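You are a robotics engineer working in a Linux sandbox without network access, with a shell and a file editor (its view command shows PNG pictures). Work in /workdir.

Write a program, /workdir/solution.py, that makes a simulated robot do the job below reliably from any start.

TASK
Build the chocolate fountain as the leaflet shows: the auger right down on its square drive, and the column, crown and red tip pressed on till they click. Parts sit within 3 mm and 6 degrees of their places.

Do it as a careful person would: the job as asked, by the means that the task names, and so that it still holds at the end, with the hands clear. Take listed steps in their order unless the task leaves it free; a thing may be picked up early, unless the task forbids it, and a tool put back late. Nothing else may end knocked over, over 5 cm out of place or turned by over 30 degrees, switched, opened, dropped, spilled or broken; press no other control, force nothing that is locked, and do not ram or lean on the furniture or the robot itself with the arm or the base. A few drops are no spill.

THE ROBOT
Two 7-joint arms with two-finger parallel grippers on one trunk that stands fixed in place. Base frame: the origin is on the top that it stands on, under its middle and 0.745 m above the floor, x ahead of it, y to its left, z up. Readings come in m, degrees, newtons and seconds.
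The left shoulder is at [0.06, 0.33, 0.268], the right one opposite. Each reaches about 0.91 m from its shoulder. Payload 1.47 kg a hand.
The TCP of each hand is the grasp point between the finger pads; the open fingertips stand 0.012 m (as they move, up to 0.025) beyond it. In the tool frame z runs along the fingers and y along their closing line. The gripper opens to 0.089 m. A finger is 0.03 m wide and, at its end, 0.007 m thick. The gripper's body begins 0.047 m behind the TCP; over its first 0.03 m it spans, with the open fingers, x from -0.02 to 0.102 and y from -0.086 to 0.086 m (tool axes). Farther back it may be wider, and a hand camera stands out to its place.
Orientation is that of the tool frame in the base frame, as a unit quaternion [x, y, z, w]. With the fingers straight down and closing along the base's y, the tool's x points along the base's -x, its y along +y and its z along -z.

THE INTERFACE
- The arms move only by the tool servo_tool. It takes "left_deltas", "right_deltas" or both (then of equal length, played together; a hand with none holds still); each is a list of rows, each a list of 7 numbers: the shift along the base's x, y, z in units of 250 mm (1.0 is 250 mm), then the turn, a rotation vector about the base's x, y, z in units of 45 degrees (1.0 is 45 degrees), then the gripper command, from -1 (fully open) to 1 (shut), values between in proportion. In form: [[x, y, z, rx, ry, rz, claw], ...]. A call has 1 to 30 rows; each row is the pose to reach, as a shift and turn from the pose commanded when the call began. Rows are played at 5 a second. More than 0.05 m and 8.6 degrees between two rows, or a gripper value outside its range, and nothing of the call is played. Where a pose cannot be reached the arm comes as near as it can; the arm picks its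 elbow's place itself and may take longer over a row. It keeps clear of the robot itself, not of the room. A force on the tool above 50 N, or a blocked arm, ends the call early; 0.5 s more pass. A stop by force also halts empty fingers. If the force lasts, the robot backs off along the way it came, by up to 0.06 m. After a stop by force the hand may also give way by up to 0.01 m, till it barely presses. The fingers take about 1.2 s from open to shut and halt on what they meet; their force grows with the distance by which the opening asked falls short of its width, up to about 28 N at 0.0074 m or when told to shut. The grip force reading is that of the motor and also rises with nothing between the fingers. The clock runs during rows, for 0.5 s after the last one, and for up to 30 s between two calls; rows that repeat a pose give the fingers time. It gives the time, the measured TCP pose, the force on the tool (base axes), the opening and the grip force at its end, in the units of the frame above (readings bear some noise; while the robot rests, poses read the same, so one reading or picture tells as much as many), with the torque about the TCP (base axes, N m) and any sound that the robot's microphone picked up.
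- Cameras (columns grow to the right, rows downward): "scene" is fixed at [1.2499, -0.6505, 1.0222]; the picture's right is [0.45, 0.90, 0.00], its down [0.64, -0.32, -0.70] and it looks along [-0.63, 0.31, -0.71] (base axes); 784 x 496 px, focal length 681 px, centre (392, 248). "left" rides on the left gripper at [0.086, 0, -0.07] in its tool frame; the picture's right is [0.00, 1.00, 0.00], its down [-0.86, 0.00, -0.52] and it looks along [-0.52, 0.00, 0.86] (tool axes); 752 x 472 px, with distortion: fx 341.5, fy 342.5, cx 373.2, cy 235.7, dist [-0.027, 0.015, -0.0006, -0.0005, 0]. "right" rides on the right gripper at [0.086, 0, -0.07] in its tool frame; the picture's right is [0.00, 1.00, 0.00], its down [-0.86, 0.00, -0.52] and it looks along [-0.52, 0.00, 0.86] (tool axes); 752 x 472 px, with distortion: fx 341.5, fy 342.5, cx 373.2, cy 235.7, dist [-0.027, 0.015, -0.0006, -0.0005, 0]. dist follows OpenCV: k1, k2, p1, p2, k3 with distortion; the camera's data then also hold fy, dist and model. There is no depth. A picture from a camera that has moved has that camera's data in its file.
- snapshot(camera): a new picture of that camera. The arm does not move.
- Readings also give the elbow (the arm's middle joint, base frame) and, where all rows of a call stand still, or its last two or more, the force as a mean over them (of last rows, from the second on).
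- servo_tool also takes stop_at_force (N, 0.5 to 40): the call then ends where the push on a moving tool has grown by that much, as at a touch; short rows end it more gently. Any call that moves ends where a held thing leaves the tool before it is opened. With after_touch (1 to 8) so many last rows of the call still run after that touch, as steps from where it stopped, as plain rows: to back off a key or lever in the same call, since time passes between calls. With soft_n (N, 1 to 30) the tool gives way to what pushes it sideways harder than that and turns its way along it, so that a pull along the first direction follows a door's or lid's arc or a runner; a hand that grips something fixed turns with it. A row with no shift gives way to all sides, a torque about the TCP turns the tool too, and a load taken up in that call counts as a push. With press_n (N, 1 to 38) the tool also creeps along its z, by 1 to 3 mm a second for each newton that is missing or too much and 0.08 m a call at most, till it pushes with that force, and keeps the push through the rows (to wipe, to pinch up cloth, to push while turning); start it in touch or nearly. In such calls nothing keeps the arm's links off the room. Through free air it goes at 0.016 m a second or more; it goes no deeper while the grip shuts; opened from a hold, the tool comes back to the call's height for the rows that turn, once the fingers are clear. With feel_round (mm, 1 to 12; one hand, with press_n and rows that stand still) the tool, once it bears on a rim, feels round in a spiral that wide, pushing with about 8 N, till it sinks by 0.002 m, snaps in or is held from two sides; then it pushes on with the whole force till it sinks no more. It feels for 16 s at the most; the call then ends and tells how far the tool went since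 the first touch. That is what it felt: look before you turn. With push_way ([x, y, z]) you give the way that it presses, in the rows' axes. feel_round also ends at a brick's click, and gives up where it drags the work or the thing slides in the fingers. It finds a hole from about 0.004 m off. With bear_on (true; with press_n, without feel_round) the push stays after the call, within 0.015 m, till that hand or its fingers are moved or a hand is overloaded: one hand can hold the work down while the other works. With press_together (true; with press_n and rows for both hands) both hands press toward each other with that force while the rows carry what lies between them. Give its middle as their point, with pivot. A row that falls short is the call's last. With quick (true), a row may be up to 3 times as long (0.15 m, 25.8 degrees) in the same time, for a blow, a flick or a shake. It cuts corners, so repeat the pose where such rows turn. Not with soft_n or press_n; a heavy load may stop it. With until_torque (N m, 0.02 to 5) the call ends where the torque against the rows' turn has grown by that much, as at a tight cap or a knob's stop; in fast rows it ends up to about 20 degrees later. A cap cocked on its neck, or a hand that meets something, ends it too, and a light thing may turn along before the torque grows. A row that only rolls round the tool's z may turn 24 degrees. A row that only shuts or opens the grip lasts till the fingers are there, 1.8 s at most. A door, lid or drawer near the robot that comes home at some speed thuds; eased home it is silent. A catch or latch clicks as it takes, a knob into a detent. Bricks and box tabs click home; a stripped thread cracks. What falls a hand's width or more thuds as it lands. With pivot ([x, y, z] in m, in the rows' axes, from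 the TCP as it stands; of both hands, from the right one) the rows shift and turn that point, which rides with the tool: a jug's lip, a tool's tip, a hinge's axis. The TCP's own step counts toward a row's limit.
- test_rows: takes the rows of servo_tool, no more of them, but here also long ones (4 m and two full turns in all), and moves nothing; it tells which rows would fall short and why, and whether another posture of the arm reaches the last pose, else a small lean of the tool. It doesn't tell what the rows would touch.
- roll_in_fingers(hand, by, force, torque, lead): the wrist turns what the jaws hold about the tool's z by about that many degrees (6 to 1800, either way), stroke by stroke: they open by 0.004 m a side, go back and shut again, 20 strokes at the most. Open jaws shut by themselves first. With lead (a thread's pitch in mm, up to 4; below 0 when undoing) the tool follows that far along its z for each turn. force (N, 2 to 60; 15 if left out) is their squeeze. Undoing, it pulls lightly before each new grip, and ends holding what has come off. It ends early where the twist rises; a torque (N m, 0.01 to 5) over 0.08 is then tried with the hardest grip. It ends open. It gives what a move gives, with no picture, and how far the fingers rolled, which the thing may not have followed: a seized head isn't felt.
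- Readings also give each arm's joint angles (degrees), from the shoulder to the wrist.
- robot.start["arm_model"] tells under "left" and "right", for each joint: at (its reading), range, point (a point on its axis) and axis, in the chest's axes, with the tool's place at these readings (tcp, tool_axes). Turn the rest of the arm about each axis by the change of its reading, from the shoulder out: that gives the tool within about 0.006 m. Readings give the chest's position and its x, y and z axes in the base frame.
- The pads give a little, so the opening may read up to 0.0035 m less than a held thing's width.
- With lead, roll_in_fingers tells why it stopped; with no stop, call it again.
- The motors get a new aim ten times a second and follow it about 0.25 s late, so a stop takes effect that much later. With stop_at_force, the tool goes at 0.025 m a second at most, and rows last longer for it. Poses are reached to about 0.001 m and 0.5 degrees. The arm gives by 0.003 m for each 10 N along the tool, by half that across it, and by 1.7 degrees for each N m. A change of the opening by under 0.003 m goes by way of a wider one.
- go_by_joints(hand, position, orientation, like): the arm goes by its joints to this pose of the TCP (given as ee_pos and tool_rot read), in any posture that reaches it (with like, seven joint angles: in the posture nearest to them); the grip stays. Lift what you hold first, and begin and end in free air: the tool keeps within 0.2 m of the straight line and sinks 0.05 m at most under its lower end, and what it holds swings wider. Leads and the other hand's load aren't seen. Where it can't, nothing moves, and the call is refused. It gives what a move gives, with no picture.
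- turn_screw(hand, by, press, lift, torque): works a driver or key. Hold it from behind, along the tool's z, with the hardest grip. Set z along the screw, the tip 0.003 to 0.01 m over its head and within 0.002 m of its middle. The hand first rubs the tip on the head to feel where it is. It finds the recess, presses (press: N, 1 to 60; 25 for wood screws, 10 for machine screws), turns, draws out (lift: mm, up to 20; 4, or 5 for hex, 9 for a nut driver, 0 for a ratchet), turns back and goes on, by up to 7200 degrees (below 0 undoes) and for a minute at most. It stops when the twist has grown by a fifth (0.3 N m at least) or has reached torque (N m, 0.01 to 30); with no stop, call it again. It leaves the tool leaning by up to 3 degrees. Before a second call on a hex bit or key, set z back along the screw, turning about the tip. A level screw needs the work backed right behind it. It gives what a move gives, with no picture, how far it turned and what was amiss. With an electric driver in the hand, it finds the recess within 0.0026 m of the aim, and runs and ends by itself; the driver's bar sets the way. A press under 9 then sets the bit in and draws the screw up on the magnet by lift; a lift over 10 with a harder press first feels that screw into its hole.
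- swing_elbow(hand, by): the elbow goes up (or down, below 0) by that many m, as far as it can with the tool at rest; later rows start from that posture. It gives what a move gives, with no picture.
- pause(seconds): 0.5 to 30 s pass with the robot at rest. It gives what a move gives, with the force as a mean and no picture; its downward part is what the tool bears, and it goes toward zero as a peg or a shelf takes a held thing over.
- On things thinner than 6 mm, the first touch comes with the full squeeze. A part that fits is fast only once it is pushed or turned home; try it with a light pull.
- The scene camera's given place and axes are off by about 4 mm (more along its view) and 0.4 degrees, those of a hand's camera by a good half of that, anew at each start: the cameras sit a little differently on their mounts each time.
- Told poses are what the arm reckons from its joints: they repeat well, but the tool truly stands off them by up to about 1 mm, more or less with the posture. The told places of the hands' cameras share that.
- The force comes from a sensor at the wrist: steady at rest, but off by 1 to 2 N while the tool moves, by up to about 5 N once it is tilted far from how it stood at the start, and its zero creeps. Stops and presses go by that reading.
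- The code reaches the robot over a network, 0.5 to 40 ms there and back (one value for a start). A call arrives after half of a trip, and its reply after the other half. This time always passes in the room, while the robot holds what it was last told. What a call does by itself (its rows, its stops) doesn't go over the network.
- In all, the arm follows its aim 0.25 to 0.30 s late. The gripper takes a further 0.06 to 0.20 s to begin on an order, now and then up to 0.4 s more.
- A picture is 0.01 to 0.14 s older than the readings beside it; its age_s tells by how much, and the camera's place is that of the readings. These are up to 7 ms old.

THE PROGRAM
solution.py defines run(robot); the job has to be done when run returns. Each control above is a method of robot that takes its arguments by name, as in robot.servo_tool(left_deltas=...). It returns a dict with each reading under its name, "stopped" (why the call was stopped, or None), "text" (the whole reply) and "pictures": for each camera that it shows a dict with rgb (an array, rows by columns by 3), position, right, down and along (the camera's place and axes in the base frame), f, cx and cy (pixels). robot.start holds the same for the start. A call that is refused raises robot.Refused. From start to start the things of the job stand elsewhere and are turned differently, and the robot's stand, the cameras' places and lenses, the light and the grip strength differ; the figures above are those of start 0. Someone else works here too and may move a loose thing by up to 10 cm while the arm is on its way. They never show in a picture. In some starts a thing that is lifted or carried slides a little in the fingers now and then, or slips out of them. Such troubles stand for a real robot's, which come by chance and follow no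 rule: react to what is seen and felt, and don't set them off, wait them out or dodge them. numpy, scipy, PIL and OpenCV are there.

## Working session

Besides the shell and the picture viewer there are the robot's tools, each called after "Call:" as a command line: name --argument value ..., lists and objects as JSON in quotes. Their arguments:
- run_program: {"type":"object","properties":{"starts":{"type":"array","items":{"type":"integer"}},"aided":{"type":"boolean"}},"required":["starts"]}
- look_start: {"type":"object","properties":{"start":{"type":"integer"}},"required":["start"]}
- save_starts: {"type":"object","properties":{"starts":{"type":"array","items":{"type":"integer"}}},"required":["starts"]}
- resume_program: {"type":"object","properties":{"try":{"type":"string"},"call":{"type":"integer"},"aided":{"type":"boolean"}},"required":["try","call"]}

Start 0 reads:
time_s: 0.0
left_ee_pos: [0.3899, 0.0401, 0.3174]
left_tool_rot: [0.0, 1.0, 0.0, 0.0]
left_force: [0.0, 0.0, 0.0]
left_torque: [0.0, 0.0, 0.0]
left_grip_width: 0.0887
left_gripper_force: 0.0
left_joint angles: [32.5, -8.0, 8.2, 110.8, 1.2, 77.0, -139.7]
left_elbow: [0.0651, 0.3179, 0.5649]
right_ee_pos: [0.3863, -0.4094, 0.3096]
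right_tool_rot: [-0.001, 1.0, 0.0, -0.001]
right_force: [0.0, 0.0, 0.0]
right_torque: [0.0, 0.0, 0.0]
right_grip_width: 0.0887
right_gripper_force: 0.0
right_joint angles: [-47.0, -31.8, 25.7, 129.5, 13.4, 80.0, 152.9]
right_elbow: [-0.001, -0.231, 0.5421]
chest position: [0.0, 0.0001, 0.2682]
chest axes: [[1.0, 0.0, 0.0], [0.0, 1.0, 0.0], [0.0, 0.0, 1.0]]
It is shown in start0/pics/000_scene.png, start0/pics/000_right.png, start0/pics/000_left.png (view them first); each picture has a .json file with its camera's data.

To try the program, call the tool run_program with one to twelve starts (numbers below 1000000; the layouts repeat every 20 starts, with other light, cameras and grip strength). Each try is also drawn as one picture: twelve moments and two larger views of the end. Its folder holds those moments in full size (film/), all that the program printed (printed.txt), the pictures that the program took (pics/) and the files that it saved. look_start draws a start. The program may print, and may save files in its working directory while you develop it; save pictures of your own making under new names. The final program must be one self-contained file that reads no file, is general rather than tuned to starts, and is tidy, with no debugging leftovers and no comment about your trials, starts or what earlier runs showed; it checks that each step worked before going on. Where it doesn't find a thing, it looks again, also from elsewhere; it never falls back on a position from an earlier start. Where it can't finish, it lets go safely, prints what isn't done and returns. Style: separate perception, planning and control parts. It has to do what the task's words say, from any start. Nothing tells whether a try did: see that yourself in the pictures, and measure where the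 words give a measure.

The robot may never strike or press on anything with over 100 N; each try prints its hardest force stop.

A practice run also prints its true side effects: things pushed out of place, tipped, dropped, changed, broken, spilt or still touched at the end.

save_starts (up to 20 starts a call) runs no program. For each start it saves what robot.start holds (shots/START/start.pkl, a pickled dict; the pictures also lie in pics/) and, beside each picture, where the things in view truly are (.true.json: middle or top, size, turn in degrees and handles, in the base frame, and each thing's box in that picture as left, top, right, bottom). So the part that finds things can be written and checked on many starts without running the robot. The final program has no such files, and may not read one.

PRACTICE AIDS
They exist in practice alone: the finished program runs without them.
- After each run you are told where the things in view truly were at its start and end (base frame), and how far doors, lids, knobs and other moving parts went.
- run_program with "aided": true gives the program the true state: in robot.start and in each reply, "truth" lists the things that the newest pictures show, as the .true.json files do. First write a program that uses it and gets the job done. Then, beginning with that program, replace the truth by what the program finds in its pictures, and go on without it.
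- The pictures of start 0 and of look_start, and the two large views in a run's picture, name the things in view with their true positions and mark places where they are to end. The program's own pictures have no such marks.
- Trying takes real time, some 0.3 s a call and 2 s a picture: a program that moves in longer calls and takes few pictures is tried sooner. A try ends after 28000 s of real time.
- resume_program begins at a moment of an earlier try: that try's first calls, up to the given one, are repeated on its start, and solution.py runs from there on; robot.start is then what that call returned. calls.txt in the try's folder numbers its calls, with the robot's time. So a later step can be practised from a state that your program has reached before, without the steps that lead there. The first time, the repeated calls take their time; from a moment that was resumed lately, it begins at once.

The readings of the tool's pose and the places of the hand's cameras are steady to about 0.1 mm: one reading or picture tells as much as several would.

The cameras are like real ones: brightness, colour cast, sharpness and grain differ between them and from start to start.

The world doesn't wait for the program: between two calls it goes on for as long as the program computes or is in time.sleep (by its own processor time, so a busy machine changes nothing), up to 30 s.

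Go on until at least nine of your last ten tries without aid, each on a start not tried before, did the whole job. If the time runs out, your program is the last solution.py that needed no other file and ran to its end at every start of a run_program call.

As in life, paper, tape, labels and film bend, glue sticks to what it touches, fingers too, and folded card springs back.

```bash
cd /workdir; ls -laR . | head -60; cat start0/pics/*.json; nproc; free -g
```

```text
.:
total 16
drwxr-xr-x  4 agent agent 4096 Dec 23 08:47 .
drwxr-xr-x 22 root  root  4096 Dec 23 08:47 ..
drwxr-xr-x  2 agent agent 4096 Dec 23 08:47 pics
drwxr-xr-x  3 agent agent 4096 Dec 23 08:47 start0

./pics:
total 8
drwxr-xr-x 2 agent agent 4096 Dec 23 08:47 .
drwxr-xr-x 4 agent agent 4096 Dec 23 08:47 ..

./start0:
total 12
drwxr-xr-x 3 agent agent 4096 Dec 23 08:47 .
drwxr-xr-x 4 agent agent 4096 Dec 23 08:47 ..
drwxr-xr-x 2 agent agent 4096 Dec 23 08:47 pics

./start0/pics:
total 1524
drwxr-xr-x 2 agent agent   4096 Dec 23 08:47 .
drwxr-xr-x 3 agent agent   4096 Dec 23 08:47 ..
-rw-r--r-- 1 agent agent    274 Jan  1  1970 000_left.json
-rw-r--r-- 1 agent agent 476991 Jan  1  1970 000_left.png
-rw-r--r-- 1 agent agent    274 Jan  1  1970 000_right.json
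-rw-r--r-- 1 agent agent 452112 Jan  1  1970 000_right.png
-rw-r--r-- 1 agent agent    198 Jan  1  1970 000_scene.json
-rw-r--r-- 1 agent agent 605910 Jan  1  1970 000_scene.png
{"position": [0.3039, 0.0404, 0.3866], "right": [0.0004, 1.0, -0.0014], "down": [0.8559, 0.0003, 0.5171], "along": [0.5171, -0.0014, -0.8559], "f": 341.5, "cx": 373.2, "cy": 235.7, "fy": 342.5, "dist": [-0.027, 0.015, -0.0006, -0.0005, 0], "model": "radial", "age_s": 0.024}{"position": [0.3021, -0.4094, 0.3788], "right": [-0.0005, 1.0, -0.0014], "down": [0.857, 0.0011, 0.5153], "along": [0.5153, -0.0009, -0.857], "f": 341.5, "cx": 373.2, "cy": 235.7, "fy": 342.5, "dist": [-0.027, 0.015, -0.0006, -0.0005, 0], "model": "radial", "age_s": 0.029}{"position": [1.2499, -0.6505, 1.0222], "right": [0.4454, 0.8953, 0.0], "down": [0.6388, -0.3178, -0.7006], "along": [-0.6273, 0.3121, -0.7135], "f": 681.4, "cx": 392.0, "cy": 248.0, "age_s": 0.026}2
               total        used        free      shared  buff/cache   available
Mem:               3           0           3           0           0           3
Swap:              0           0           0
```

View /workdir/start0/pics/000_scene.png

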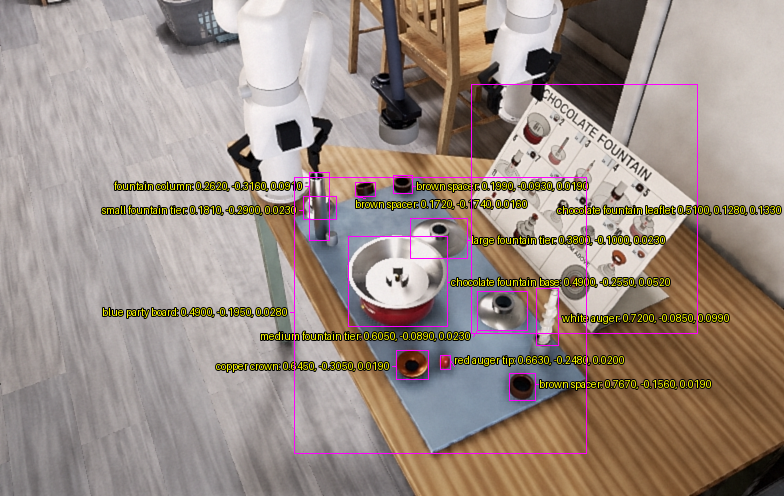

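View /workdir/start0/pics/000_right.png

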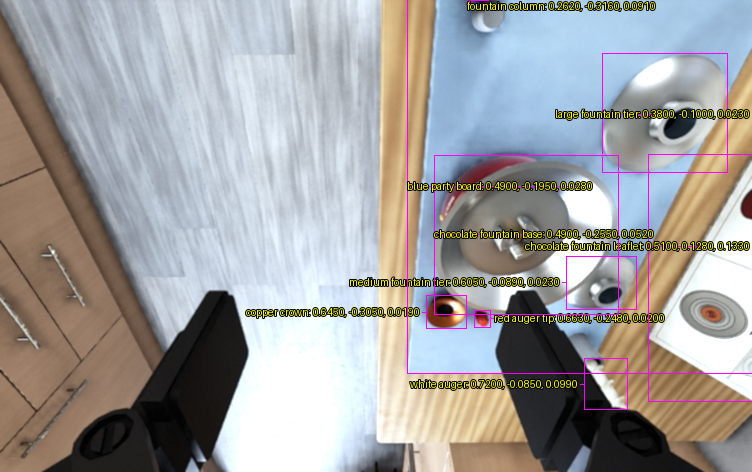

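View /workdir/start0/pics/000_left.png

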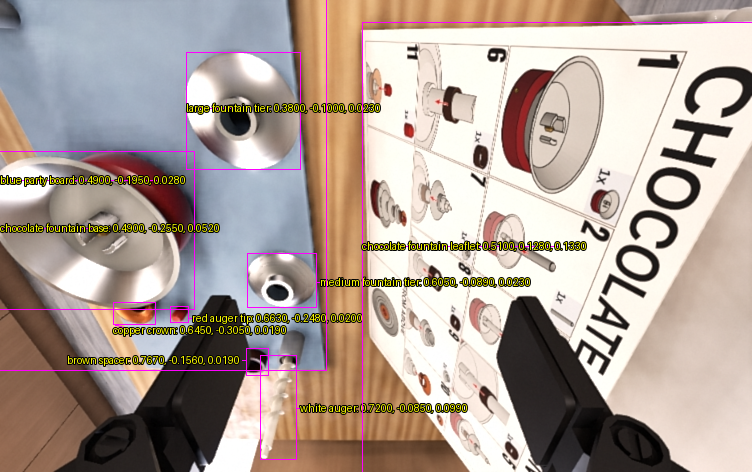

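Call:
save_starts --starts '[0,1,2,3,4,5,6,7,8,9,10,11,12,13,14,15,16,17,18,19]'

```text
shots/0: start.pkl, pics/000_scene.true.json, pics/000_right.true.json, pics/000_left.true.json
shots/1: start.pkl, pics/000_scene.true.json, pics/000_right.true.json, pics/000_left.true.json
shots/2: start.pkl, pics/000_scene.true.json, pics/000_right.true.json, pics/000_left.true.json
shots/3: start.pkl, pics/000_scene.true.json, pics/000_right.true.json, pics/000_left.true.json
shots/4: start.pkl, pics/000_scene.true.json, pics/000_right.true.json, pics/000_left.true.json
shots/5: start.pkl, pics/000_scene.true.json, pics/000_right.true.json, pics/000_left.true.json
shots/6: start.pkl, pics/000_scene.true.json, pics/000_right.true.json, pics/000_left.true.json
shots/7: start.pkl, pics/000_scene.true.json, pics/000_right.true.json, pics/000_left.true.json
shots/8: start.pkl, pics/000_scene.true.json, pics/000_right.true.json, pics/000_left.true.json
shots/9: start.pkl, pics/000_scene.true.json, pics/000_right.true.json, pics/000_left.true.json
shots/10: start.pkl, pics/000_scene.true.json, pics/000_right.true.json, pics/000_left.true.json
shots/11: start.pkl, pics/000_scene.true.json, pics/000_right.true.json, pics/000_left.true.json
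shots/12: start.pkl, pics/000_scene.true.json, pics/000_right.true.json, pics/000_left.true.json
shots/13: start.pkl, pics/000_scene.true.json, pics/000_right.true.json, pics/000_left.true.json
shots/14: start.pkl, pics/000_scene.true.json, pics/000_right.true.json, pics/000_left.true.json
shots/15: start.pkl, pics/000_scene.true.json, pics/000_right.true.json, pics/000_left.true.json
shots/16: start.pkl, pics/000_scene.true.json, pics/000_right.true.json, pics/000_left.true.json
shots/17: start.pkl, pics/000_scene.true.json, pics/000_right.true.json, pics/000_left.true.json
shots/18: start.pkl, pics/000_scene.true.json, pics/000_right.true.json, pics/000_left.true.json
shots/19: start.pkl, pics/000_scene.true.json, pics/000_right.true.json, pics/000_left.true.json
```

Call:
look_start --start 1

```text
time_s: 0.0
left_ee_pos: [0.3774, 0.1027, 0.3553]
left_tool_rot: [0.0, 1.0, 0.002, -0.001]
left_force: [0.0, 0.0, 0.0]
left_torque: [0.0, 0.0, 0.0]
left_grip_width: 0.0888
left_gripper_force: 0.0
left_joint angles: [49.3, -17.1, -11.3, 113.1, -3.4, 83.8, -141.2]
left_elbow: [0.044, 0.3652, 0.5631]
right_ee_pos: [0.3912, -0.2473, 0.2838]
right_tool_rot: [0.0, 1.0, 0.0, 0.0]
right_force: [0.0, 0.0, 0.0]
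right_torque: [0.0, 0.0, 0.0]
right_grip_width: 0.0888
right_gripper_force: 0.0
right_joint angles: [74.2, -42.0, -45.1, 131.5, -28.6, 82.1, -138.2]
right_elbow: [0.0499, -0.502, 0.5102]
chest position: [-0.0001, 0.0, 0.2678]
chest axes: [[1.0, -0.0002, 0.0], [0.0002, 1.0, 0.0], [0.0, 0.0, 1.0]]
pictures: runs/002_start1/pics/000_scene.png, runs/002_start1/pics/000_right.png, runs/002_start1/pics/000_left.png
```

```bash
cd /workdir; cat shots/0/pics/000_scene.true.json; ls -R shots/0 runs; python3 -c "
import pickle
d=pickle.load(open('shots/0/start.pkl','rb'))
for k,v in d.items():
    if k=='pictures':
        for c,p in v.items(): print(c,{a:(b if a!='rgb' else b.shape) for a,b in p.items()})
    else: print(k,repr(v))
"
```

```text
{"time_s": 0.0, "things": [{"name": "white auger", "centre": [0.72, -0.085, 0.099], "size": [0.023, 0.023, 0.178], "yaw": 0.0, "tilt": 0, "foot_top_z": [0.01, 0.188], "box": [536, 288, 558, 345]}, {"name": "brown spacer", "centre": [0.199, -0.093, 0.019], "size": [0.042, 0.042, 0.018], "yaw": 35.0, "tilt": 0, "foot_top_z": [0.01, 0.028], "box": [393, 175, 412, 193]}, {"name": "large fountain tier", "centre": [0.38, -0.1, 0.023], "size": [0.12, 0.12, 0.026], "yaw": 0.0, "tilt": 0, "foot_top_z": [0.01, 0.036], "box": [410, 218, 467, 258]}, {"name": "brown spacer", "centre": [0.172, -0.174, 0.016], "size": [0.042, 0.042, 0.018], "yaw": 14.0, "tilt": 23, "foot_top_z": [-0.002, 0.035], "box": [355, 182, 375, 196]}, {"name": "medium fountain tier", "centre": [0.605, -0.089, 0.023], "size": [0.096, 0.096, 0.026], "yaw": -80.0, "tilt": 0, "foot_top_z": [0.01, 0.036], "box": [477, 291, 527, 330]}, {"name": "brown spacer", "centre": [0.767, -0.156, 0.019], "size": [0.042, 0.042, 0.018], "yaw": -120.0, "tilt": 0, "foot_top_z": [0.01, 0.028], "box":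 [509, 373, 535, 400]}, {"name": "small fountain tier", "centre": [0.181, -0.29, 0.023], "size": [0.072, 0.072, 0.026], "yaw": -130.0, "tilt": 0, "foot_top_z": [0.01, 0.036], "box": [303, 196, 336, 219]}, {"name": "fountain column", "centre": [0.262, -0.316, 0.091], "size": [0.03, 0.03, 0.162], "yaw": -94.0, "tilt": 0, "foot_top_z": [0.01, 0.172], "box": [309, 172, 329, 240]}, {"name": "copper crown", "centre": [0.645, -0.305, 0.019], "size": [0.056, 0.056, 0.018], "yaw": 0.0, "tilt": 0, "foot_top_z": [0.01, 0.028], "box": [396, 350, 428, 379]}, {"name": "red auger tip", "centre": [0.663, -0.248, 0.02], "size": [0.018, 0.018, 0.02], "yaw": 118.0, "tilt": 0, "foot_top_z": [0.01, 0.03], "box": [440, 355, 450, 369]}, {"name": "chocolate fountain leaflet", "centre": [0.51, 0.128, 0.133], "size": [0.42, 0.193, 0.265], "yaw": 1.0, "tilt": 0, "foot_top_z": [0.0, 0.265], "box": [471, 84, 697, 333]}, {"name": "chocolate fountain base", "centre": [0.49, -0.255, 0.052], "size": [0.182, 0.182, 0.084], "yaw": 0.0, "tilt": 0, "foot_top_z": [0.01, 0.094], "box": [348, 236, 447, 326]}, {"name": "blue party board", "centre": [0.49, -0.195, 0.028], "size": [0.62, 0.31, 0.055], "yaw": 0.0, "tilt": 0, "foot_top_z": [0.0, 0.055], "box": [294, 177, 586, 453]}]}runs:
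002_start1

runs/002_start1:
pics

runs/002_start1/pics:
000_left.json
000_left.png
000_right.json
000_right.png
000_scene.json
000_scene.png

shots/0:
pics
start.pkl

shots/0/pics:
000_left.json
000_left.png
000_left.true.json
000_right.json
000_right.png
000_right.true.json
000_scene.json
000_scene.png
000_scene.true.json
stopped None
text 'time_s: 0.0\nleft_ee_pos: [0.3899, 0.0401, 0.3174]\nleft_tool_rot: [0.0, 1.0, 0.0, 0.0]\nleft_force: [0.0, 0.0, 0.0]\nleft_torque: [0.0, 0.0, 0.0]\nleft_grip_width: 0.0887\nleft_gripper_force: 0.0\nleft_joint angles: [32.5, -8.0, 8.2, 110.8, 1.2, 77.0, -139.7]\nleft_elbow: [0.0651, 0.3179, 0.5649]\nright_ee_pos: [0.3863, -0.4094, 0.3096]\nright_tool_rot: [-0.001, 1.0, 0.0, -0.001]\nright_force: [0.0, 0.0, 0.0]\nright_torque: [0.0, 0.0, 0.0]\nright_grip_width: 0.0887\nright_gripper_force: 0.0\nright_joint angles: [-47.0, -31.8, 25.7, 129.5, 13.4, 80.0, 152.9]\nright_elbow: [-0.001, -0.231, 0.5421]\nchest position: [0.0, 0.0001, 0.2682]\nchest axes: [[1.0, 0.0, 0.0], [0.0, 1.0, 0.0], [0.0, 0.0, 1.0]]'
time_s 0.0
left_ee_pos [0.3899, 0.0401, 0.3174]
left_tool_rot [0.0, 1.0, 0.0, 0.0]
left_force [0.0, 0.0, 0.0]
left_torque [0.0, 0.0, 0.0]
left_grip_width 0.0887
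left_gripper_force 0.0
left_joint angles [32.5, -8.0, 8.2, 110.8, 1.2, 77.0, -139.7]
left_elbow [0.0651, 0.3179, 0.5649]
right_ee_pos [0.3863, -0.4094, 0.3096]
right_tool_rot [-0.001, 1.0, 0.0, -0.001]
right_force [0.0, 0.0, 0.0]
right_torque [0.0, 0.0, 0.0]
right_grip_width 0.0887
right_gripper_force 0.0
right_joint angles [-47.0, -31.8, 25.7, 129.5, 13.4, 80.0, 152.9]
right_elbow [-0.001, -0.231, 0.5421]
chest position [0.0, 0.0001, 0.2682]
chest axes [[1.0, 0.0, 0.0], [0.0, 1.0, 0.0], [0.0, 0.0, 1.0]]
scene {'position': array([ 1.2499, -0.6505,  1.0222]), 'right': array([0.4454, 0.8953, 0.    ]), 'down': array([ 0.6388, -0.3178, -0.7006]), 'along': array([-0.6273,  0.3121, -0.7135]), 'f': 681.4, 'cx': 392.0, 'cy': 248.0, 'age_s': 0.026, 'rgb': (496, 784, 3)}
right {'position': array([ 0.3021, -0.4094,  0.3788]), 'right': array([-5.0e-04,  1.0e+00, -1.4e-03]), 'down': array([0.857 , 0.0011, 0.5153]), 'along': array([ 0.5153, -0.0009, -0.857 ]), 'f': 341.5, 'cx': 373.2, 'cy': 235.7, 'fy': 342.5, 'dist': array([-0.027 ,  0.015 , -0.0006, -0.0005,  0.    ]), 'model': 'radial', 'age_s': 0.029, 'rgb': (472, 752, 3)}
left {'position': array([0.3039, 0.0404, 0.3866]), 'right': array([ 4.0e-04,  1.0e+00, -1.4e-03]), 'down': array([8.559e-01, 3.000e-04, 5.171e-01]), 'along': array([ 0.5171, -0.0014, -0.8559]), 'f': 341.5, 'cx': 373.2, 'cy': 235.7, 'fy': 342.5, 'dist': array([-0.027 ,  0.015 , -0.0006, -0.0005,  0.    ]), 'model': 'radial', 'age_s': 0.024, 'rgb': (472, 752, 3)}
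arm_model {'left': {'at': [32.48, -7.98, 8.19, 110.84, 1.16, 77.04, -139.66], 'range': [[-175.0, 175.0], [-116.0, 118.0], [-175.0, 175.0], [-3.0, 181.0], [-175.0, 175.0], [-95.0, 178.0], [-175.0, 175.0]], 'point': [[0.06, 0.33, 0.0], [0.06, 0.33, 0.0], [0.0257, 0.3518, 0.2902], [0.0651, 0.3179, 0.2974], [0.3318, 0.0894, 0.2962], [0.3318, 0.0894, 0.2962], [0.3897, 0.0402, 0.1993]], 'axis': [[0.0, 0.0, -1.0], [0.537, 0.8436, 0.0], [0.1171, -0.0746, -0.9903], [0.6505, 0.7592, 0.0198], [-0.743, 0.6308, 0.2239], [0.6472, 0.7623, 0.0], [-0.0004, 0.0003, 1.0]], 'slides': [False, False, False, False, False, False, False], 'tcp': [0.3898, 0.0402, 0.0495], 'tool_axes': [[-1.0, -0.0001, -0.0004], [-0.0001, 1.0, -0.0003], [0.0004, -0.0003, -1.0]]}, 'right': {'at': [-47.01, -31.76, 25.74, 129.47, 13.37, 80.03, 152.85], 'range': [[-175.0, 175.0], [-116.0, 118.0], [-175.0, 175.0], [-3.0, 181.0], [-175.0, 175.0], [-95.0, 178.0], [-175.0, 175.0]], 'point': [[0.06, -0.33, 0.0], [0.06, -0.33, 0.0], [-0.0452, -0.2172, 0.2492], [-0.0011, -0.231, 0.2741], [0.319, -0.3747, 0.2885], [0.319, -0.3747, 0.2885], [0.3865, -0.4093, 0.1914]], 'axis': [[0.0, 0.0, 1.0], [0.7315, 0.6818, 0.0], [-0.3589, 0.385, 0.8503], [0.4072, 0.8843, -0.2286], [0.8765, -0.4487, -0.1744], [0.4555, 0.8902, -0.001], [-0.0017, -0.0003, -1.0]], 'slides': [False, False, False, False, False, False, False], 'tcp': [0.3863, -0.4094, 0.0416], 'tool_axes': [[-1.0, -0.0009, 0.0017], [-0.0009, 1.0, -0.0003], [-0.0017, -0.0003, -1.0]]}}
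```

View /workdir/runs/002_start1/pics/000_scene.png

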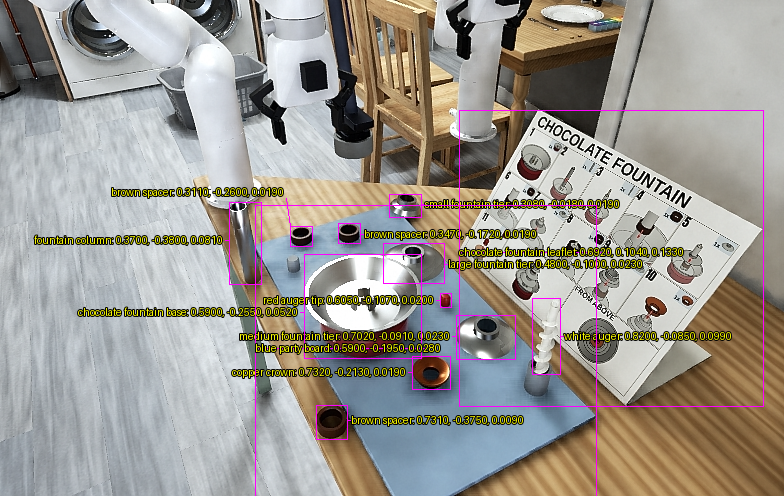

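```bash
cd /workdir; mkdir -p tmp; cat > tmp/list.py <<'E'
import json,pickle,numpy as np
for s in range(20):
    T={}
    seen={}
    allt=[]
    for c in ['scene','left','right']:
        for t in json.load(open(f'shots/{s}/pics/000_{c}.true.json'))['things']:
            k=(t['name'],tuple(t['centre']))
            if k not in seen: seen[k]=1; allt.append(t)
    d=pickle.load(open(f'shots/{s}/start.pkl','rb'))
    print('== start',s,d['left_ee_pos'],d['right_ee_pos'],d['pictures']['scene']['position'],d['pictures']['scene']['f'], d['chest position'])
    for t in sorted(allt,key=lambda t:t['name']):
        print('   %-28s'%t['name'],t['centre'],t['size'],t['yaw'],t['tilt'],t['foot_top_z'], {k:v for k,v in t.items() if k not in('name','centre','size','yaw','tilt','foot_top_z','box')} or '')
E
python3 tmp/list.py | head -150
```

```text
== start 0 [0.3899, 0.0401, 0.3174] [0.3863, -0.4094, 0.3096] [ 1.2499 -0.6505  1.0222] 681.4 [0.0, 0.0001, 0.2682]
   blue party board             [0.49, -0.195, 0.028] [0.62, 0.31, 0.055] 0.0 0 [0.0, 0.055] 
   brown spacer                 [0.199, -0.093, 0.019] [0.042, 0.042, 0.018] 35.0 0 [0.01, 0.028] 
   brown spacer                 [0.172, -0.174, 0.016] [0.042, 0.042, 0.018] 14.0 23 [-0.002, 0.035] 
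   brown spacer                 [0.767, -0.156, 0.019] [0.042, 0.042, 0.018] -120.0 0 [0.01, 0.028] 
   chocolate fountain base      [0.49, -0.255, 0.052] [0.182, 0.182, 0.084] 0.0 0 [0.01, 0.094] 
   chocolate fountain leaflet   [0.51, 0.128, 0.133] [0.42, 0.193, 0.265] 1.0 0 [0.0, 0.265] 
   copper crown                 [0.645, -0.305, 0.019] [0.056, 0.056, 0.018] 0.0 0 [0.01, 0.028] 
   fountain column              [0.262, -0.316, 0.091] [0.03, 0.03, 0.162] -94.0 0 [0.01, 0.172] 
   large fountain tier          [0.38, -0.1, 0.023] [0.12, 0.12, 0.026] 0.0 0 [0.01, 0.036] 
   medium fountain tier         [0.605, -0.089, 0.023] [0.096, 0.096, 0.026] -80.0 0 [0.01, 0.036] 
   red auger tip                [0.663, -0.248, 0.02] [0.018, 0.018, 0.02] 118.0 0 [0.01, 0.03] 
   small fountain tier          [0.181, -0.29, 0.023] [0.072, 0.072, 0.026] -130.0 0 [0.01, 0.036] 
   white auger                  [0.72, -0.085, 0.099] [0.023, 0.023, 0.178] 0.0 0 [0.01, 0.188] 
== start 1 [0.3774, 0.1027, 0.3553] [0.3912, -0.2473, 0.2838] [ 1.1803 -0.5183  0.6763] 555.3 [-0.0001, 0.0, 0.2678]
   blue party board             [0.59, -0.195, 0.028] [0.62, 0.31, 0.055] 0.0 0 [0.0, 0.055] 
   brown spacer                 [0.311, -0.26, 0.019] [0.042, 0.042, 0.018] -165.0 0 [0.01, 0.028] 
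   brown spacer                 [0.347, -0.172, 0.019] [0.042, 0.042, 0.018] 64.0 0 [0.01, 0.028] 
   brown spacer                 [0.731, -0.375, 0.009] [0.042, 0.042, 0.018] 118.0 0 [0.0, 0.018] 
   chocolate fountain base      [0.59, -0.255, 0.052] [0.182, 0.182, 0.084] 0.0 0 [0.01, 0.094] 
   chocolate fountain leaflet   [0.692, 0.104, 0.133] [0.42, 0.193, 0.265] 1.0 0 [0.0, 0.265] 
   copper crown                 [0.732, -0.213, 0.019] [0.056, 0.056, 0.018] -22.0 0 [0.01, 0.028] 
   fountain column              [0.37, -0.38, 0.081] [0.03, 0.03, 0.162] -67.0 0 [0.0, 0.162] 
   large fountain tier          [0.48, -0.1, 0.023] [0.12, 0.12, 0.026] 0.0 0 [0.01, 0.036] 
   medium fountain tier         [0.702, -0.091, 0.023] [0.096, 0.096, 0.026] 74.0 0 [0.01, 0.036] 
   red auger tip                [0.605, -0.107, 0.02] [0.018, 0.018, 0.02] 41.0 0 [0.01, 0.03] 
   small fountain tier          [0.308, -0.018, 0.019] [0.072, 0.072, 0.026] 173.0 11 [-0.002, 0.04] 
   white auger                  [0.82, -0.085, 0.099] [0.023, 0.023, 0.178] 0.0 0 [0.01, 0.188] 
== start 2 [0.3172, 0.0451, 0.3679] [0.3857, -0.2555, 0.3264] [ 1.2506 -0.4664  0.6821] 530.3 [0.0001, -0.0, 0.268]
   blue party board             [0.59, -0.195, 0.028] [0.62, 0.31, 0.055] 0.0 0 [0.0, 0.055] 
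   brown spacer                 [0.356, -0.374, 0.009] [0.042, 0.042, 0.018] -144.0 0 [0.0, 0.018] 
   brown spacer                 [0.338, -0.194, 0.019] [0.042, 0.042, 0.018] -169.0 0 [0.01, 0.028] 
   brown spacer                 [0.878, -0.187, 0.019] [0.042, 0.042, 0.018] 9.0 0 [0.01, 0.028] 
   chocolate fountain base      [0.59, -0.255, 0.052] [0.182, 0.182, 0.084] 0.0 0 [0.01, 0.094] 
   chocolate fountain leaflet   [0.639, 0.08, 0.133] [0.42, 0.193, 0.265] 1.0 0 [0.0, 0.265] 
   copper crown                 [0.75, -0.355, 0.018] [0.056, 0.056, 0.018] 50.0 29 [-0.009, 0.045] 
   fountain column              [0.459, -0.366, 0.081] [0.03, 0.03, 0.162] 64.0 0 [0.0, 0.162] 
   large fountain tier          [0.48, -0.1, 0.023] [0.12, 0.12, 0.026] 0.0 0 [0.01, 0.036] 
   medium fountain tier         [0.68, -0.095, 0.023] [0.096, 0.096, 0.026] 0.0 0 [0.01, 0.036] 
   red auger tip                [0.718, -0.211, 0.02] [0.018, 0.018, 0.02] -108.0 0 [0.01, 0.03] 
   small fountain tier          [0.294, -0.083, 0.023] [0.072, 0.072, 0.026] 70.0 0 [0.01, 0.036] 
   white auger                  [0.82, -0.085, 0.099] [0.023, 0.023, 0.178] 0.0 0 [0.01, 0.188] 
== start 3 [0.3879, 0.0534, 0.3051] [0.3156, -0.2326, 0.37] [ 1.0334 -0.5456  0.787 ] 524.1 [0.0001, 0.0, 0.2681]
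   blue party board             [0.54, -0.195, 0.028] [0.62, 0.31, 0.055] 0.0 0 [0.0, 0.055] 
   brown spacer                 [0.221, -0.225, 0.016] [0.042, 0.042, 0.018] 76.0 22 [-0.002, 0.034] 
   brown spacer                 [0.33, -0.273, 0.019] [0.042, 0.042, 0.018] -80.0 0 [0.01, 0.028] 
   brown spacer                 [0.836, -0.265, 0.019] [0.042, 0.042, 0.018] 125.0 0 [0.01, 0.028] 
   chocolate fountain base      [0.54, -0.255, 0.052] [0.182, 0.182, 0.084] 0.0 0 [0.01, 0.094] 
   chocolate fountain leaflet   [0.576, 0.123, 0.133] [0.42, 0.193, 0.265] -2.0 0 [0.0, 0.265] 
   copper crown                 [0.684, -0.254, 0.019] [0.056, 0.056, 0.018] -14.0 0 [0.01, 0.028] 
   fountain column              [0.407, -0.338, 0.091] [0.03, 0.03, 0.162] 71.0 0 [0.01, 0.172] 
   large fountain tier          [0.43, -0.1, 0.023] [0.12, 0.12, 0.026] 0.0 0 [0.01, 0.036] 
   medium fountain tier         [0.674, -0.083, 0.023] [0.096, 0.096, 0.026] 118.0 0 [0.01, 0.036] 
   red auger tip                [0.695, -0.177, 0.02] [0.018, 0.018, 0.02] -86.0 0 [0.01, 0.03] 
   small fountain tier          [0.302, -0.124, 0.023] [0.072, 0.072, 0.026] 173.0 0 [0.01, 0.036] 
   white auger                  [0.77, -0.085, 0.099] [0.023, 0.023, 0.178] 0.0 0 [0.01, 0.188] 
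== start 4 [0.3898, 0.0362, 0.3318] [0.3548, -0.2971, 0.3592] [ 1.421  -0.5651  0.8595] 681.4 [0.0, 0.0001, 0.2681]
   blue party board             [0.49, -0.195, 0.028] [0.62, 0.31, 0.055] 0.0 0 [0.0, 0.055] 
   brown spacer                 [0.157, -0.1, 0.009] [0.042, 0.042, 0.018] -157.0 0 [0.0, 0.018] 
   brown spacer                 [0.175, -0.196, 0.018] [0.042, 0.042, 0.018] 115.0 27 [-0.003, 0.038] 
   brown spacer                 [0.768, -0.122, 0.019] [0.042, 0.042, 0.018] 169.0 0 [0.01, 0.028] 
   chocolate fountain base      [0.49, -0.255, 0.052] [0.182, 0.182, 0.084] 0.0 0 [0.01, 0.094] 
   chocolate fountain leaflet   [0.47, 0.112, 0.133] [0.42, 0.193, 0.265] 1.0 0 [0.0, 0.265] 
   copper crown                 [0.631, -0.294, 0.019] [0.056, 0.056, 0.018] 106.0 0 [0.01, 0.028] 
   fountain column              [0.216, -0.287, 0.091] [0.03, 0.03, 0.162] -62.0 0 [0.01, 0.172] 
   large fountain tier          [0.38, -0.1, 0.023] [0.12, 0.12, 0.026] 0.0 0 [0.01, 0.036] 
   medium fountain tier         [0.644, -0.086, 0.023] [0.096, 0.096, 0.026] -1.0 0 [0.01, 0.036] 
   red auger tip                [0.684, -0.163, 0.02] [0.018, 0.018, 0.02] 33.0 0 [0.01, 0.03] 
   small fountain tier          [0.32, -0.216, 0.023] [0.072, 0.072, 0.026] 84.0 0 [0.01, 0.036] 
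   white auger                  [0.72, -0.085, 0.099] [0.023, 0.023, 0.178] 0.0 0 [0.01, 0.188] 
== start 5 [0.4625, 0.0202, 0.355] [0.368, -0.2798, 0.3653] [ 1.4273 -0.6415  0.9534] 681.4 [-0.0001, -0.0001, 0.268]
   blue party board             [0.59, -0.195, 0.028] [0.62, 0.31, 0.055] 0.0 0 [0.0, 0.055] 
   brown spacer                 [0.587, -0.047, 0.019] [0.042, 0.042, 0.018] 122.0 0 [0.01, 0.028] 
   brown spacer                 [0.361, -0.37, 0.014] [0.042, 0.042, 0.018] 88.0 15 [0.0, 0.028] 
   brown spacer                 [0.885, -0.137, 0.019] [0.042, 0.042, 0.018] -64.0 0 [0.01, 0.028] 
   chocolate fountain base      [0.59, -0.255, 0.052] [0.182, 0.182, 0.084] 0.0 0 [0.01, 0.094] 
   chocolate fountain leaflet   [0.607, 0.103, 0.133] [0.42, 0.193, 0.265] 0.0 0 [0.0, 0.265] 
   copper crown                 [0.737, -0.37, 0.014] [0.056, 0.056, 0.018] -121.0 15 [-0.005, 0.033] 
   fountain column              [0.346, -0.261, 0.091] [0.03, 0.03, 0.162] -73.0 0 [0.01, 0.172] 
   large fountain tier          [0.48, -0.1, 0.023] [0.12, 0.12, 0.026] 0.0 0 [0.01, 0.036] 
   medium fountain tier         [0.68, -0.095, 0.023] [0.096, 0.096, 0.026] 0.0 0 [0.01, 0.036] 
   red auger tip                [0.769, -0.241, 0.02] [0.018, 0.018, 0.02] -129.0 0 [0.01, 0.03] 
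   small fountain tier          [0.303, -0.139, 0.023] [0.072, 0.072, 0.026] 68.0 0 [0.01, 0.036] 
   white auger                  [0.82, -0.085, 0.099] [0.023, 0.023, 0.178] 0.0 0 [0.01, 0.188] 
== start 6 [0.3898, 0.0437, 0.3387] [0.3482, -0.3051, 0.3392] [ 1.1676 -0.5989  1.2043] 681.4 [-0.0, -0.0001, 0.268]
   blue party board             [0.49, -0.195, 0.028] [0.62, 0.31, 0.055] 0.0 0 [0.0, 0.055] 
   brown spacer                 [0.205, -0.003, 0.009] [0.042, 0.042, 0.018] 105.0 0 [0.0, 0.018] 
   brown spacer                 [0.169, -0.274, 0.016] [0.042, 0.042, 0.018] 19.0 20 [-0.002, 0.033] 
   brown spacer                 [0.762, -0.23, 0.019] [0.042, 0.042, 0.018] -116.0 0 [0.01, 0.028] 
   chocolate fountain base      [0.49, -0.255, 0.052] [0.182, 0.182, 0.084] 0.0 0 [0.01, 0.094] 
   chocolate fountain leaflet   [0.531, 0.116, 0.133] [0.42, 0.193, 0.265] 1.0 0 [0.0, 0.265] 
   copper crown                 [0.688, -0.327, 0.019] [0.056, 0.056, 0.018] 57.0 0 [0.01, 0.028] 
   fountain column              [0.307, -0.259, 0.091] [0.03, 0.03, 0.162] -177.0 0 [0.01, 0.172] 
   large fountain tier          [0.38, -0.1, 0.023] [0.12, 0.12, 0.026] 0.0 0 [0.01, 0.036] 
   medium fountain tier         [0.815, -0.107, 0.02] [0.096, 0.096, 0.026] -155.0 10 [-0.004, 0.044] 
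   red auger tip                [0.609, -0.154, 0.02] [0.018, 0.018, 0.02] 118.0 0 [0.01, 0.03] 
   small fountain tier          [0.211, -0.111, 0.023] [0.072, 0.072, 0.026] 147.0 0 [0.01, 0.036] 
   white auger                  [0.72, -0.085, 0.099] [0.023, 0.023, 0.178] 0.0 0 [0.01, 0.188] 
== start 7 [0.39, 0.0399, 0.308] [0.3424, -0.3615, 0.3534] [ 1.5127 -0.5922  0.7848] 681.4 [-0.0001, -0.0001, 0.268]
   blue party board             [0.49, -0.195, 0.028] [0.62, 0.31, 0.055] 0.0 0 [0.0, 0.055] 
   brown spacer                 [0.357, -0.289, 0.019] [0.042, 0.042, 0.018] 175.0 0 [0.01, 0.028] 
   brown spacer                 [0.152, -0.122, 0.009] [0.042, 0.042, 0.018] 85.0 0 [0.0, 0.018] 
   brown spacer                 [0.81, -0.163, 0.016] [0.042, 0.042, 0.018] -92.0 21 [0.0, 0.032] 
   chocolate fountain base      [0.49, -0.255, 0.052] [0.182, 0.182, 0.084] 0.0 0 [0.01, 0.094] 
   chocolate fountain leaflet   [0.511, 0.141, 0.133] [0.42, 0.193, 0.265] 4.0 0 [0.0, 0.265] 
   copper crown                 [0.645, -0.305, 0.019] [0.056, 0.056, 0.018] 0.0 0 [0.01, 0.028] 
   fountain column              [0.311, -0.235, 0.091] [0.03, 0.03, 0.162] -174.0 0 [0.01, 0.172] 
   large fountain tier          [0.38, -0.1, 0.023] [0.12, 0.12, 0.026] 0.0 0 [0.01, 0.036] 
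   medium fountain tier         [0.781, -0.291, 0.023] [0.096, 0.096, 0.026] -108.0 0 [0.01, 0.036] 
   red auger tip                [0.678, -0.13, 0.02] [0.018, 0.018, 0.02] 45.0 0 [0.01, 0.03] 
   small fountain tier          [0.252, -0.125, 0.023] [0.072, 0.072, 0.026] 174.0 0 [0.01, 0.036] 
   white auger                  [0.72, -0.085, 0.099] [0.023, 0.023, 0.178] 0.0 0 [0.01, 0.188] 
== start 8 [0.3866, 0.0612, 0.2997] [0.3935, -0.3197, 0.3087] [ 1.2595 -0.964   0.802 ] 681.4 [0.0001, 0.0001, 0.268]
   blue party board             [0.49, -0.195, 0.028] [0.62, 0.31, 0.055] 0.0 0 [0.0, 0.055] 
   brown spacer                 [0.22, -0.234, 0.019] [0.042, 0.042, 0.018] 33.0 0 [0.01, 0.028] 
   brown spacer                 [0.324, -0.37, 0.014] [0.042, 0.042, 0.018] -34.0 15 [-0.002, 0.03] 
   brown spacer                 [0.766, -0.153, 0.019] [0.042, 0.042, 0.018] -49.0 0 [0.01, 0.028] 
   chocolate fountain base      [0.49, -0.255, 0.052] [0.182, 0.182, 0.084] 0.0 0 [0.01, 0.094] 
   chocolate fountain leaflet   [0.576, 0.107, 0.133] [0.42, 0.193, 0.265] 2.0 0 [0.0, 0.265] 
   copper crown                 [0.648, -0.346, 0.019] [0.056, 0.056, 0.018] 121.0 0 [0.01, 0.028] 
   fountain column              [0.205, -0.31, 0.091] [0.03, 0.03, 0.162] 165.0 0 [0.01, 0.172] 
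   large fountain tier          [0.38, -0.1, 0.023] [0.12, 0.12, 0.026] 0.0 0 [0.01, 0.036] 
   medium fountain tier         [0.587, -0.065, 0.023] [0.096, 0.096, 0.026] 175.0 0 [0.01, 0.036] 
   red auger tip                [0.671, -0.145, 0.02] [0.018, 0.018, 0.02] -119.0 0 [0.01, 0.03] 
   small fountain tier          [0.18, -0.024, 0.019] [0.072, 0.072, 0.026] -23.0 12 [-0.004, 0.043] 
   white auger                  [0.72, -0.085, 0.099] [0.023, 0.023, 0.178] 0.0 0 [0.01, 0.188] 
== start 9 [0.3181, 0.0322, 0.3757] [0.4154, -0.3355, 0.2866] [ 1.1004 -0.6631  0.7799] 570.4 [-0.0, 0.0001, 0.2679]
   blue party board             [0.59, -0.195, 0.028] [0.62, 0.31, 0.055] 0.0 0 [0.0, 0.055] 
   brown spacer                 [0.294, -0.165, 0.019] [0.042, 0.042, 0.018] -81.0 0 [0.01, 0.028] 
   brown spacer                 [0.452, -0.318, 0.019] [0.042, 0.042, 0.018] -65.0 0 [0.01, 0.028] 
   brown spacer                 [0.862, -0.21, 0.019] [0.042, 0.042, 0.018] 28.0 0 [0.01, 0.028] 
   chocolate fountain base      [0.59, -0.255, 0.052] [0.182, 0.182, 0.084] 0.0 0 [0.01, 0.094] 
   copper crown                 [0.774, -0.278, 0.019] [0.056, 0.056, 0.018] -18.0 0 [0.01, 0.028] 
   fountain column              [0.388, -0.332, 0.091] [0.03, 0.03, 0.162] -40.0 0 [0.01, 0.172] 
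   large fountain tier          [0.48, -0.1, 0.023] [0.12, 0.12, 0.026] 0.0 0 [0.01, 0.036] 
   medium fountain tier         [0.68, -0.095, 0.023] [0.096, 0.096, 0.026] 0.0 0 [0.01, 0.036] 
   red auger tip                [0.706, -0.209, 0.02] [0.018, 0.018, 0.02] -75.0 0 [0.01, 0.03] 
   small fountain tier          [0.313, -0.025, 0.02] [0.072, 0.072, 0.026] -111.0 13 [-0.003, 0.043] 
   white auger                  [0.82, -0.085, 0.099] [0.023, 0.023, 0.178] 0.0 0 [0.01, 0.188] 
== start 10 [0.4621, 0.0252, 0.3682] [0.6652, -0.3297, 0.2163] [ 0.974  -0.717   1.1994] 681.4 [0.0001, 0.0, 0.2681]
   blue party board             [0.49, -0.195, 0.028] [0.62, 0.31, 0.055] 0.0 0 [0.0, 0.055] 
   brown spacer                 [0.162, -0.241, 0.014] [0.042, 0.042, 0.018] 72.0 16 [-0.002, 0.03] 
   brown spacer                 [0.154, -0.057, 0.009] [0.042, 0.042, 0.018] 113.0 0 [0.0, 0.018] 
   brown spacer                 [0.778, -0.136, 0.019] [0.042, 0.042, 0.018] 113.0 0 [0.01, 0.028] 
   chocolate fountain base      [0.49, -0.255, 0.052] [0.182, 0.182, 0.084] 0.0 0 [0.01, 0.094] 
   chocolate fountain leaflet   [0.509, 0.146, 0.133] [0.42, 0.193, 0.265] -9.0 0 [0.0, 0.265] 
   copper crown                 [0.645, -0.263, 0.019] [0.056, 0.056, 0.018] 112.0 0 [0.01, 0.028] 
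   fountain column              [0.225, -0.274, 0.091] [0.03, 0.03, 0.162] 135.0 0 [0.01, 0.172] 
   large fountain tier          [0.38, -0.1, 0.023] [0.12, 0.12, 0.026] 0.0 0 [0.01, 0.036] 
   medium fountain tier         [0.58, -0.095, 0.023] [0.096, 0.096, 0.026] 0.0 0 [0.01, 0.036] Traceback (most recent call last):
  File "/workdir/tmp/list.py", line 13, in <module>
    print('   %-28s'%t['name'],t['centre'],t['size'],t['yaw'],t['tilt'],t['foot_top_z'], {k:v for k,v in t.items() if k not in('name','centre','size','yaw','tilt','foot_top_z','box')} or '')
    ~~~~~^^^^^^^^^^^^^^^^^^^^^^^^^^^^^^^^^^^^^^^^^^^^^^^^^^^^^^^^^^^^^^^^^^^^^^^^^^^^^^^^^^^^^^^^^^^^^^^^^^^^^^^^^^^^^^^^^^^^^^^^^^^^^^^^^^^^^^^^^^^^^^^^^^^^^^^^^^^^^^^^^^^^^^^^^^^^^^^^^^^^^
BrokenPipeError: [Errno 32] Broken pipe
```

```bash
cd /workdir; python3 -c "
import pickle,numpy as np,cv2
ims=[]
for s in range(20):
    d=pickle.load(open(f'shots/{s}/start.pkl','rb'))
    im=d['pictures']['scene']['rgb'][:,:,::-1].copy()
    cv2.putText(im,str(s),(10,40),0,1.2,(0,0,255),3)
    ims.append(im)
for k in range(0,20,4):
    a=ims[k:k+4]
    cv2.imwrite(f'tmp/m{k}.png',np.vstack([np.hstack(a[:2]),np.hstack(a[2:])]))
"
```

```text
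(no output)
```

```bash
cd /workdir; cat > tmp/list2.py <<'E'
import json,pickle,numpy as np
for s in range(10,20):
    seen={}
    allt=[]
    for c in ['scene','left','right']:
        for t in json.load(open(f'shots/{s}/pics/000_{c}.true.json'))['things']:
            k=(t['name'],tuple(t['centre']))
            if k not in seen: seen[k]=1; allt.append(t)
    d=pickle.load(open(f'shots/{s}/start.pkl','rb'))
    print('== start',s,d['left_ee_pos'],d['right_ee_pos'])
    print('; '.join('%s %s%s'%(t['name'].replace('fountain ','').replace('chocolate ','').split()[-1 if 'tier' not in t['name'] else 0],t['centre'],(' T%d'%t['tilt'] if t['tilt'] else '')+(' y%d'%t['yaw'] if t['name'][-4:] in('base','oard','uger','flet') else '')) for t in sorted(allt,key=lambda t:t['name'])))
E
python3 tmp/list2.py
```

```text
== start 10 [0.4621, 0.0252, 0.3682] [0.6652, -0.3297, 0.2163]
board [0.49, -0.195, 0.028] y0; spacer [0.162, -0.241, 0.014] T16; spacer [0.154, -0.057, 0.009]; spacer [0.778, -0.136, 0.019]; base [0.49, -0.255, 0.052] y0; leaflet [0.509, 0.146, 0.133] y-9; crown [0.645, -0.263, 0.019]; column [0.225, -0.274, 0.091]; large [0.38, -0.1, 0.023]; medium [0.58, -0.095, 0.023]; tip [0.674, -0.168, 0.02]; small [0.256, -0.14, 0.023]; auger [0.72, -0.085, 0.099] y0
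== start 11 [0.4622, 0.016, 0.3007] [0.3349, -0.3196, 0.3662]
board [0.49, -0.195, 0.028] y0; spacer [0.289, -0.369, 0.014] T15; spacer [0.486, -0.056, 0.019]; spacer [0.684, -0.205, 0.019]; base [0.49, -0.255, 0.052] y0; leaflet [0.59, 0.134, 0.133] y-13; crown [0.676, -0.358, 0.016] T24; column [0.33, -0.302, 0.091]; large [0.296, -0.119, 0.023]; medium [0.58, -0.095, 0.023]; tip [0.628, -0.168, 0.02]; small [0.163, -0.137, 0.02] T13; auger [0.72, -0.085, 0.099] y0
== start 12 [0.3189, 0.0306, 0.3714] [0.439, -0.386, 0.3109]
board [0.49, -0.195, 0.028] y0; spacer [0.168, -0.126, 0.015] T19; spacer [0.206, -0.359, 0.016] T21; spacer [0.792, -0.029, 0.015] T18; base [0.49, -0.255, 0.052] y0; leaflet [0.487, 0.105, 0.133] y-1; crown [0.653, -0.259, 0.019]; column [0.436, -0.381, 0.081]; large [0.306, -0.203, 0.023]; medium [0.561, -0.09, 0.023]; tip [0.699, -0.153, 0.02]; small [0.283, -0.063, 0.023]; auger [0.72, -0.085, 0.099] y0
== start 13 [0.3806, 0.0916, 0.3106] [0.4279, -0.28, 0.3566]
board [0.59, -0.195, 0.028] y0; spacer [0.587, -0.075, 0.019]; spacer [0.329, -0.15, 0.019]; spacer [0.838, -0.153, 0.019]; base [0.59, -0.255, 0.052] y0; leaflet [0.625, 0.146, 0.133] y13; crown [0.775, -0.292, 0.019]; column [0.418, -0.3, 0.091]; large [0.48, -0.1, 0.023]; medium [0.707, -0.075, 0.023]; tip [0.732, -0.195, 0.02]; small [0.244, -0.092, 0.017] T8; auger [0.82, -0.085, 0.099] y0
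== start 14 [0.3198, -0.0262, 0.3749] [0.4544, -0.4827, 0.3099]
board [0.49, -0.195, 0.028] y0; spacer [0.297, -0.234, 0.019]; spacer [0.22, -0.172, 0.019]; spacer [0.76, -0.319, 0.019]; base [0.49, -0.255, 0.052] y0; leaflet [0.525, 0.147, 0.133] y1; crown [0.659, -0.346, 0.019]; column [0.219, -0.244, 0.091]; large [0.38, -0.1, 0.023]; medium [0.768, -0.192, 0.023]; tip [0.652, -0.214, 0.02]; small [0.278, -0.356, 0.022] T17; auger [0.72, -0.085, 0.099] y0
== start 15 [0.3874, 0.0556, 0.3126] [0.3682, -0.2804, 0.3341]
board [0.54, -0.195, 0.028] y0; spacer [0.216, -0.262, 0.015] T18; spacer [0.397, -0.328, 0.019]; spacer [0.823, -0.099, 0.019]; base [0.54, -0.255, 0.052] y0; leaflet [0.532, 0.105, 0.133] y2; crown [0.692, -0.257, 0.019]; column [0.296, -0.218, 0.091]; large [0.43, -0.1, 0.023]; medium [0.666, -0.08, 0.023]; tip [0.556, -0.106, 0.02]; small [0.226, -0.127, 0.022] T17; auger [0.77, -0.085, 0.099] y0
== start 16 [0.3177, 0.0383, 0.382] [0.3673, -0.2814, 0.3365]
board [0.49, -0.195, 0.028] y0; spacer [0.34, -0.235, 0.019]; spacer [0.487, -0.036, 0.018] T29; spacer [0.71, -0.16, 0.019]; base [0.49, -0.255, 0.052] y0; leaflet [0.529, 0.117, 0.133] y-1; crown [0.67, -0.27, 0.019]; column [0.24, -0.316, 0.091]; large [0.38, -0.1, 0.023]; medium [0.591, -0.082, 0.023]; tip [0.65, -0.197, 0.02]; small [0.197, -0.124, 0.023]; auger [0.72, -0.085, 0.099] y0
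== start 17 [0.3185, 0.0324, 0.366] [0.3619, -0.2876, 0.3316]
board [0.59, -0.195, 0.028] y0; spacer [0.268, -0.274, 0.015] T19; spacer [0.29, -0.152, 0.019]; spacer [0.845, 0.001, 0.009]; base [0.59, -0.255, 0.052] y0; leaflet [0.583, 0.09, 0.133] y0; crown [0.774, -0.275, 0.019]; column [0.43, -0.281, 0.091]; large [0.48, -0.1, 0.023]; medium [0.712, -0.101, 0.023]; tip [0.724, -0.19, 0.02]; small [0.306, -0.01, 0.018] T9; auger [0.82, -0.085, 0.099] y0
== start 18 [0.3874, 0.0572, 0.3097] [0.3139, -0.2337, 0.382]
board [0.54, -0.195, 0.028] y0; spacer [0.357, -0.26, 0.019]; spacer [0.272, -0.052, 0.019]; spacer [0.781, -0.169, 0.019]; base [0.54, -0.255, 0.052] y0; leaflet [0.639, 0.117, 0.133] y6; crown [0.695, -0.305, 0.019]; column [0.245, -0.319, 0.091]; large [0.43, -0.1, 0.023]; medium [0.63, -0.095, 0.023]; tip [0.692, -0.218, 0.02]; small [0.291, -0.15, 0.023]; auger [0.77, -0.085, 0.099] y0
== start 19 [0.3895, 0.0322, 0.2903] [0.3659, -0.2834, 0.3463]
board [0.59, -0.195, 0.028] y0; spacer [0.335, -0.157, 0.019]; spacer [0.308, -0.285, 0.019]; spacer [0.756, -0.219, 0.019]; base [0.59, -0.255, 0.052] y0; leaflet [0.617, 0.146, 0.133] y11; crown [0.764, -0.361, 0.016] T21; column [0.415, -0.278, 0.091]; large [0.48, -0.1, 0.023]; medium [0.718, -0.081, 0.023]; tip [0.71, -0.174, 0.02]; small [0.253, -0.048, 0.018] T9; auger [0.82, -0.085, 0.099] y0
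```

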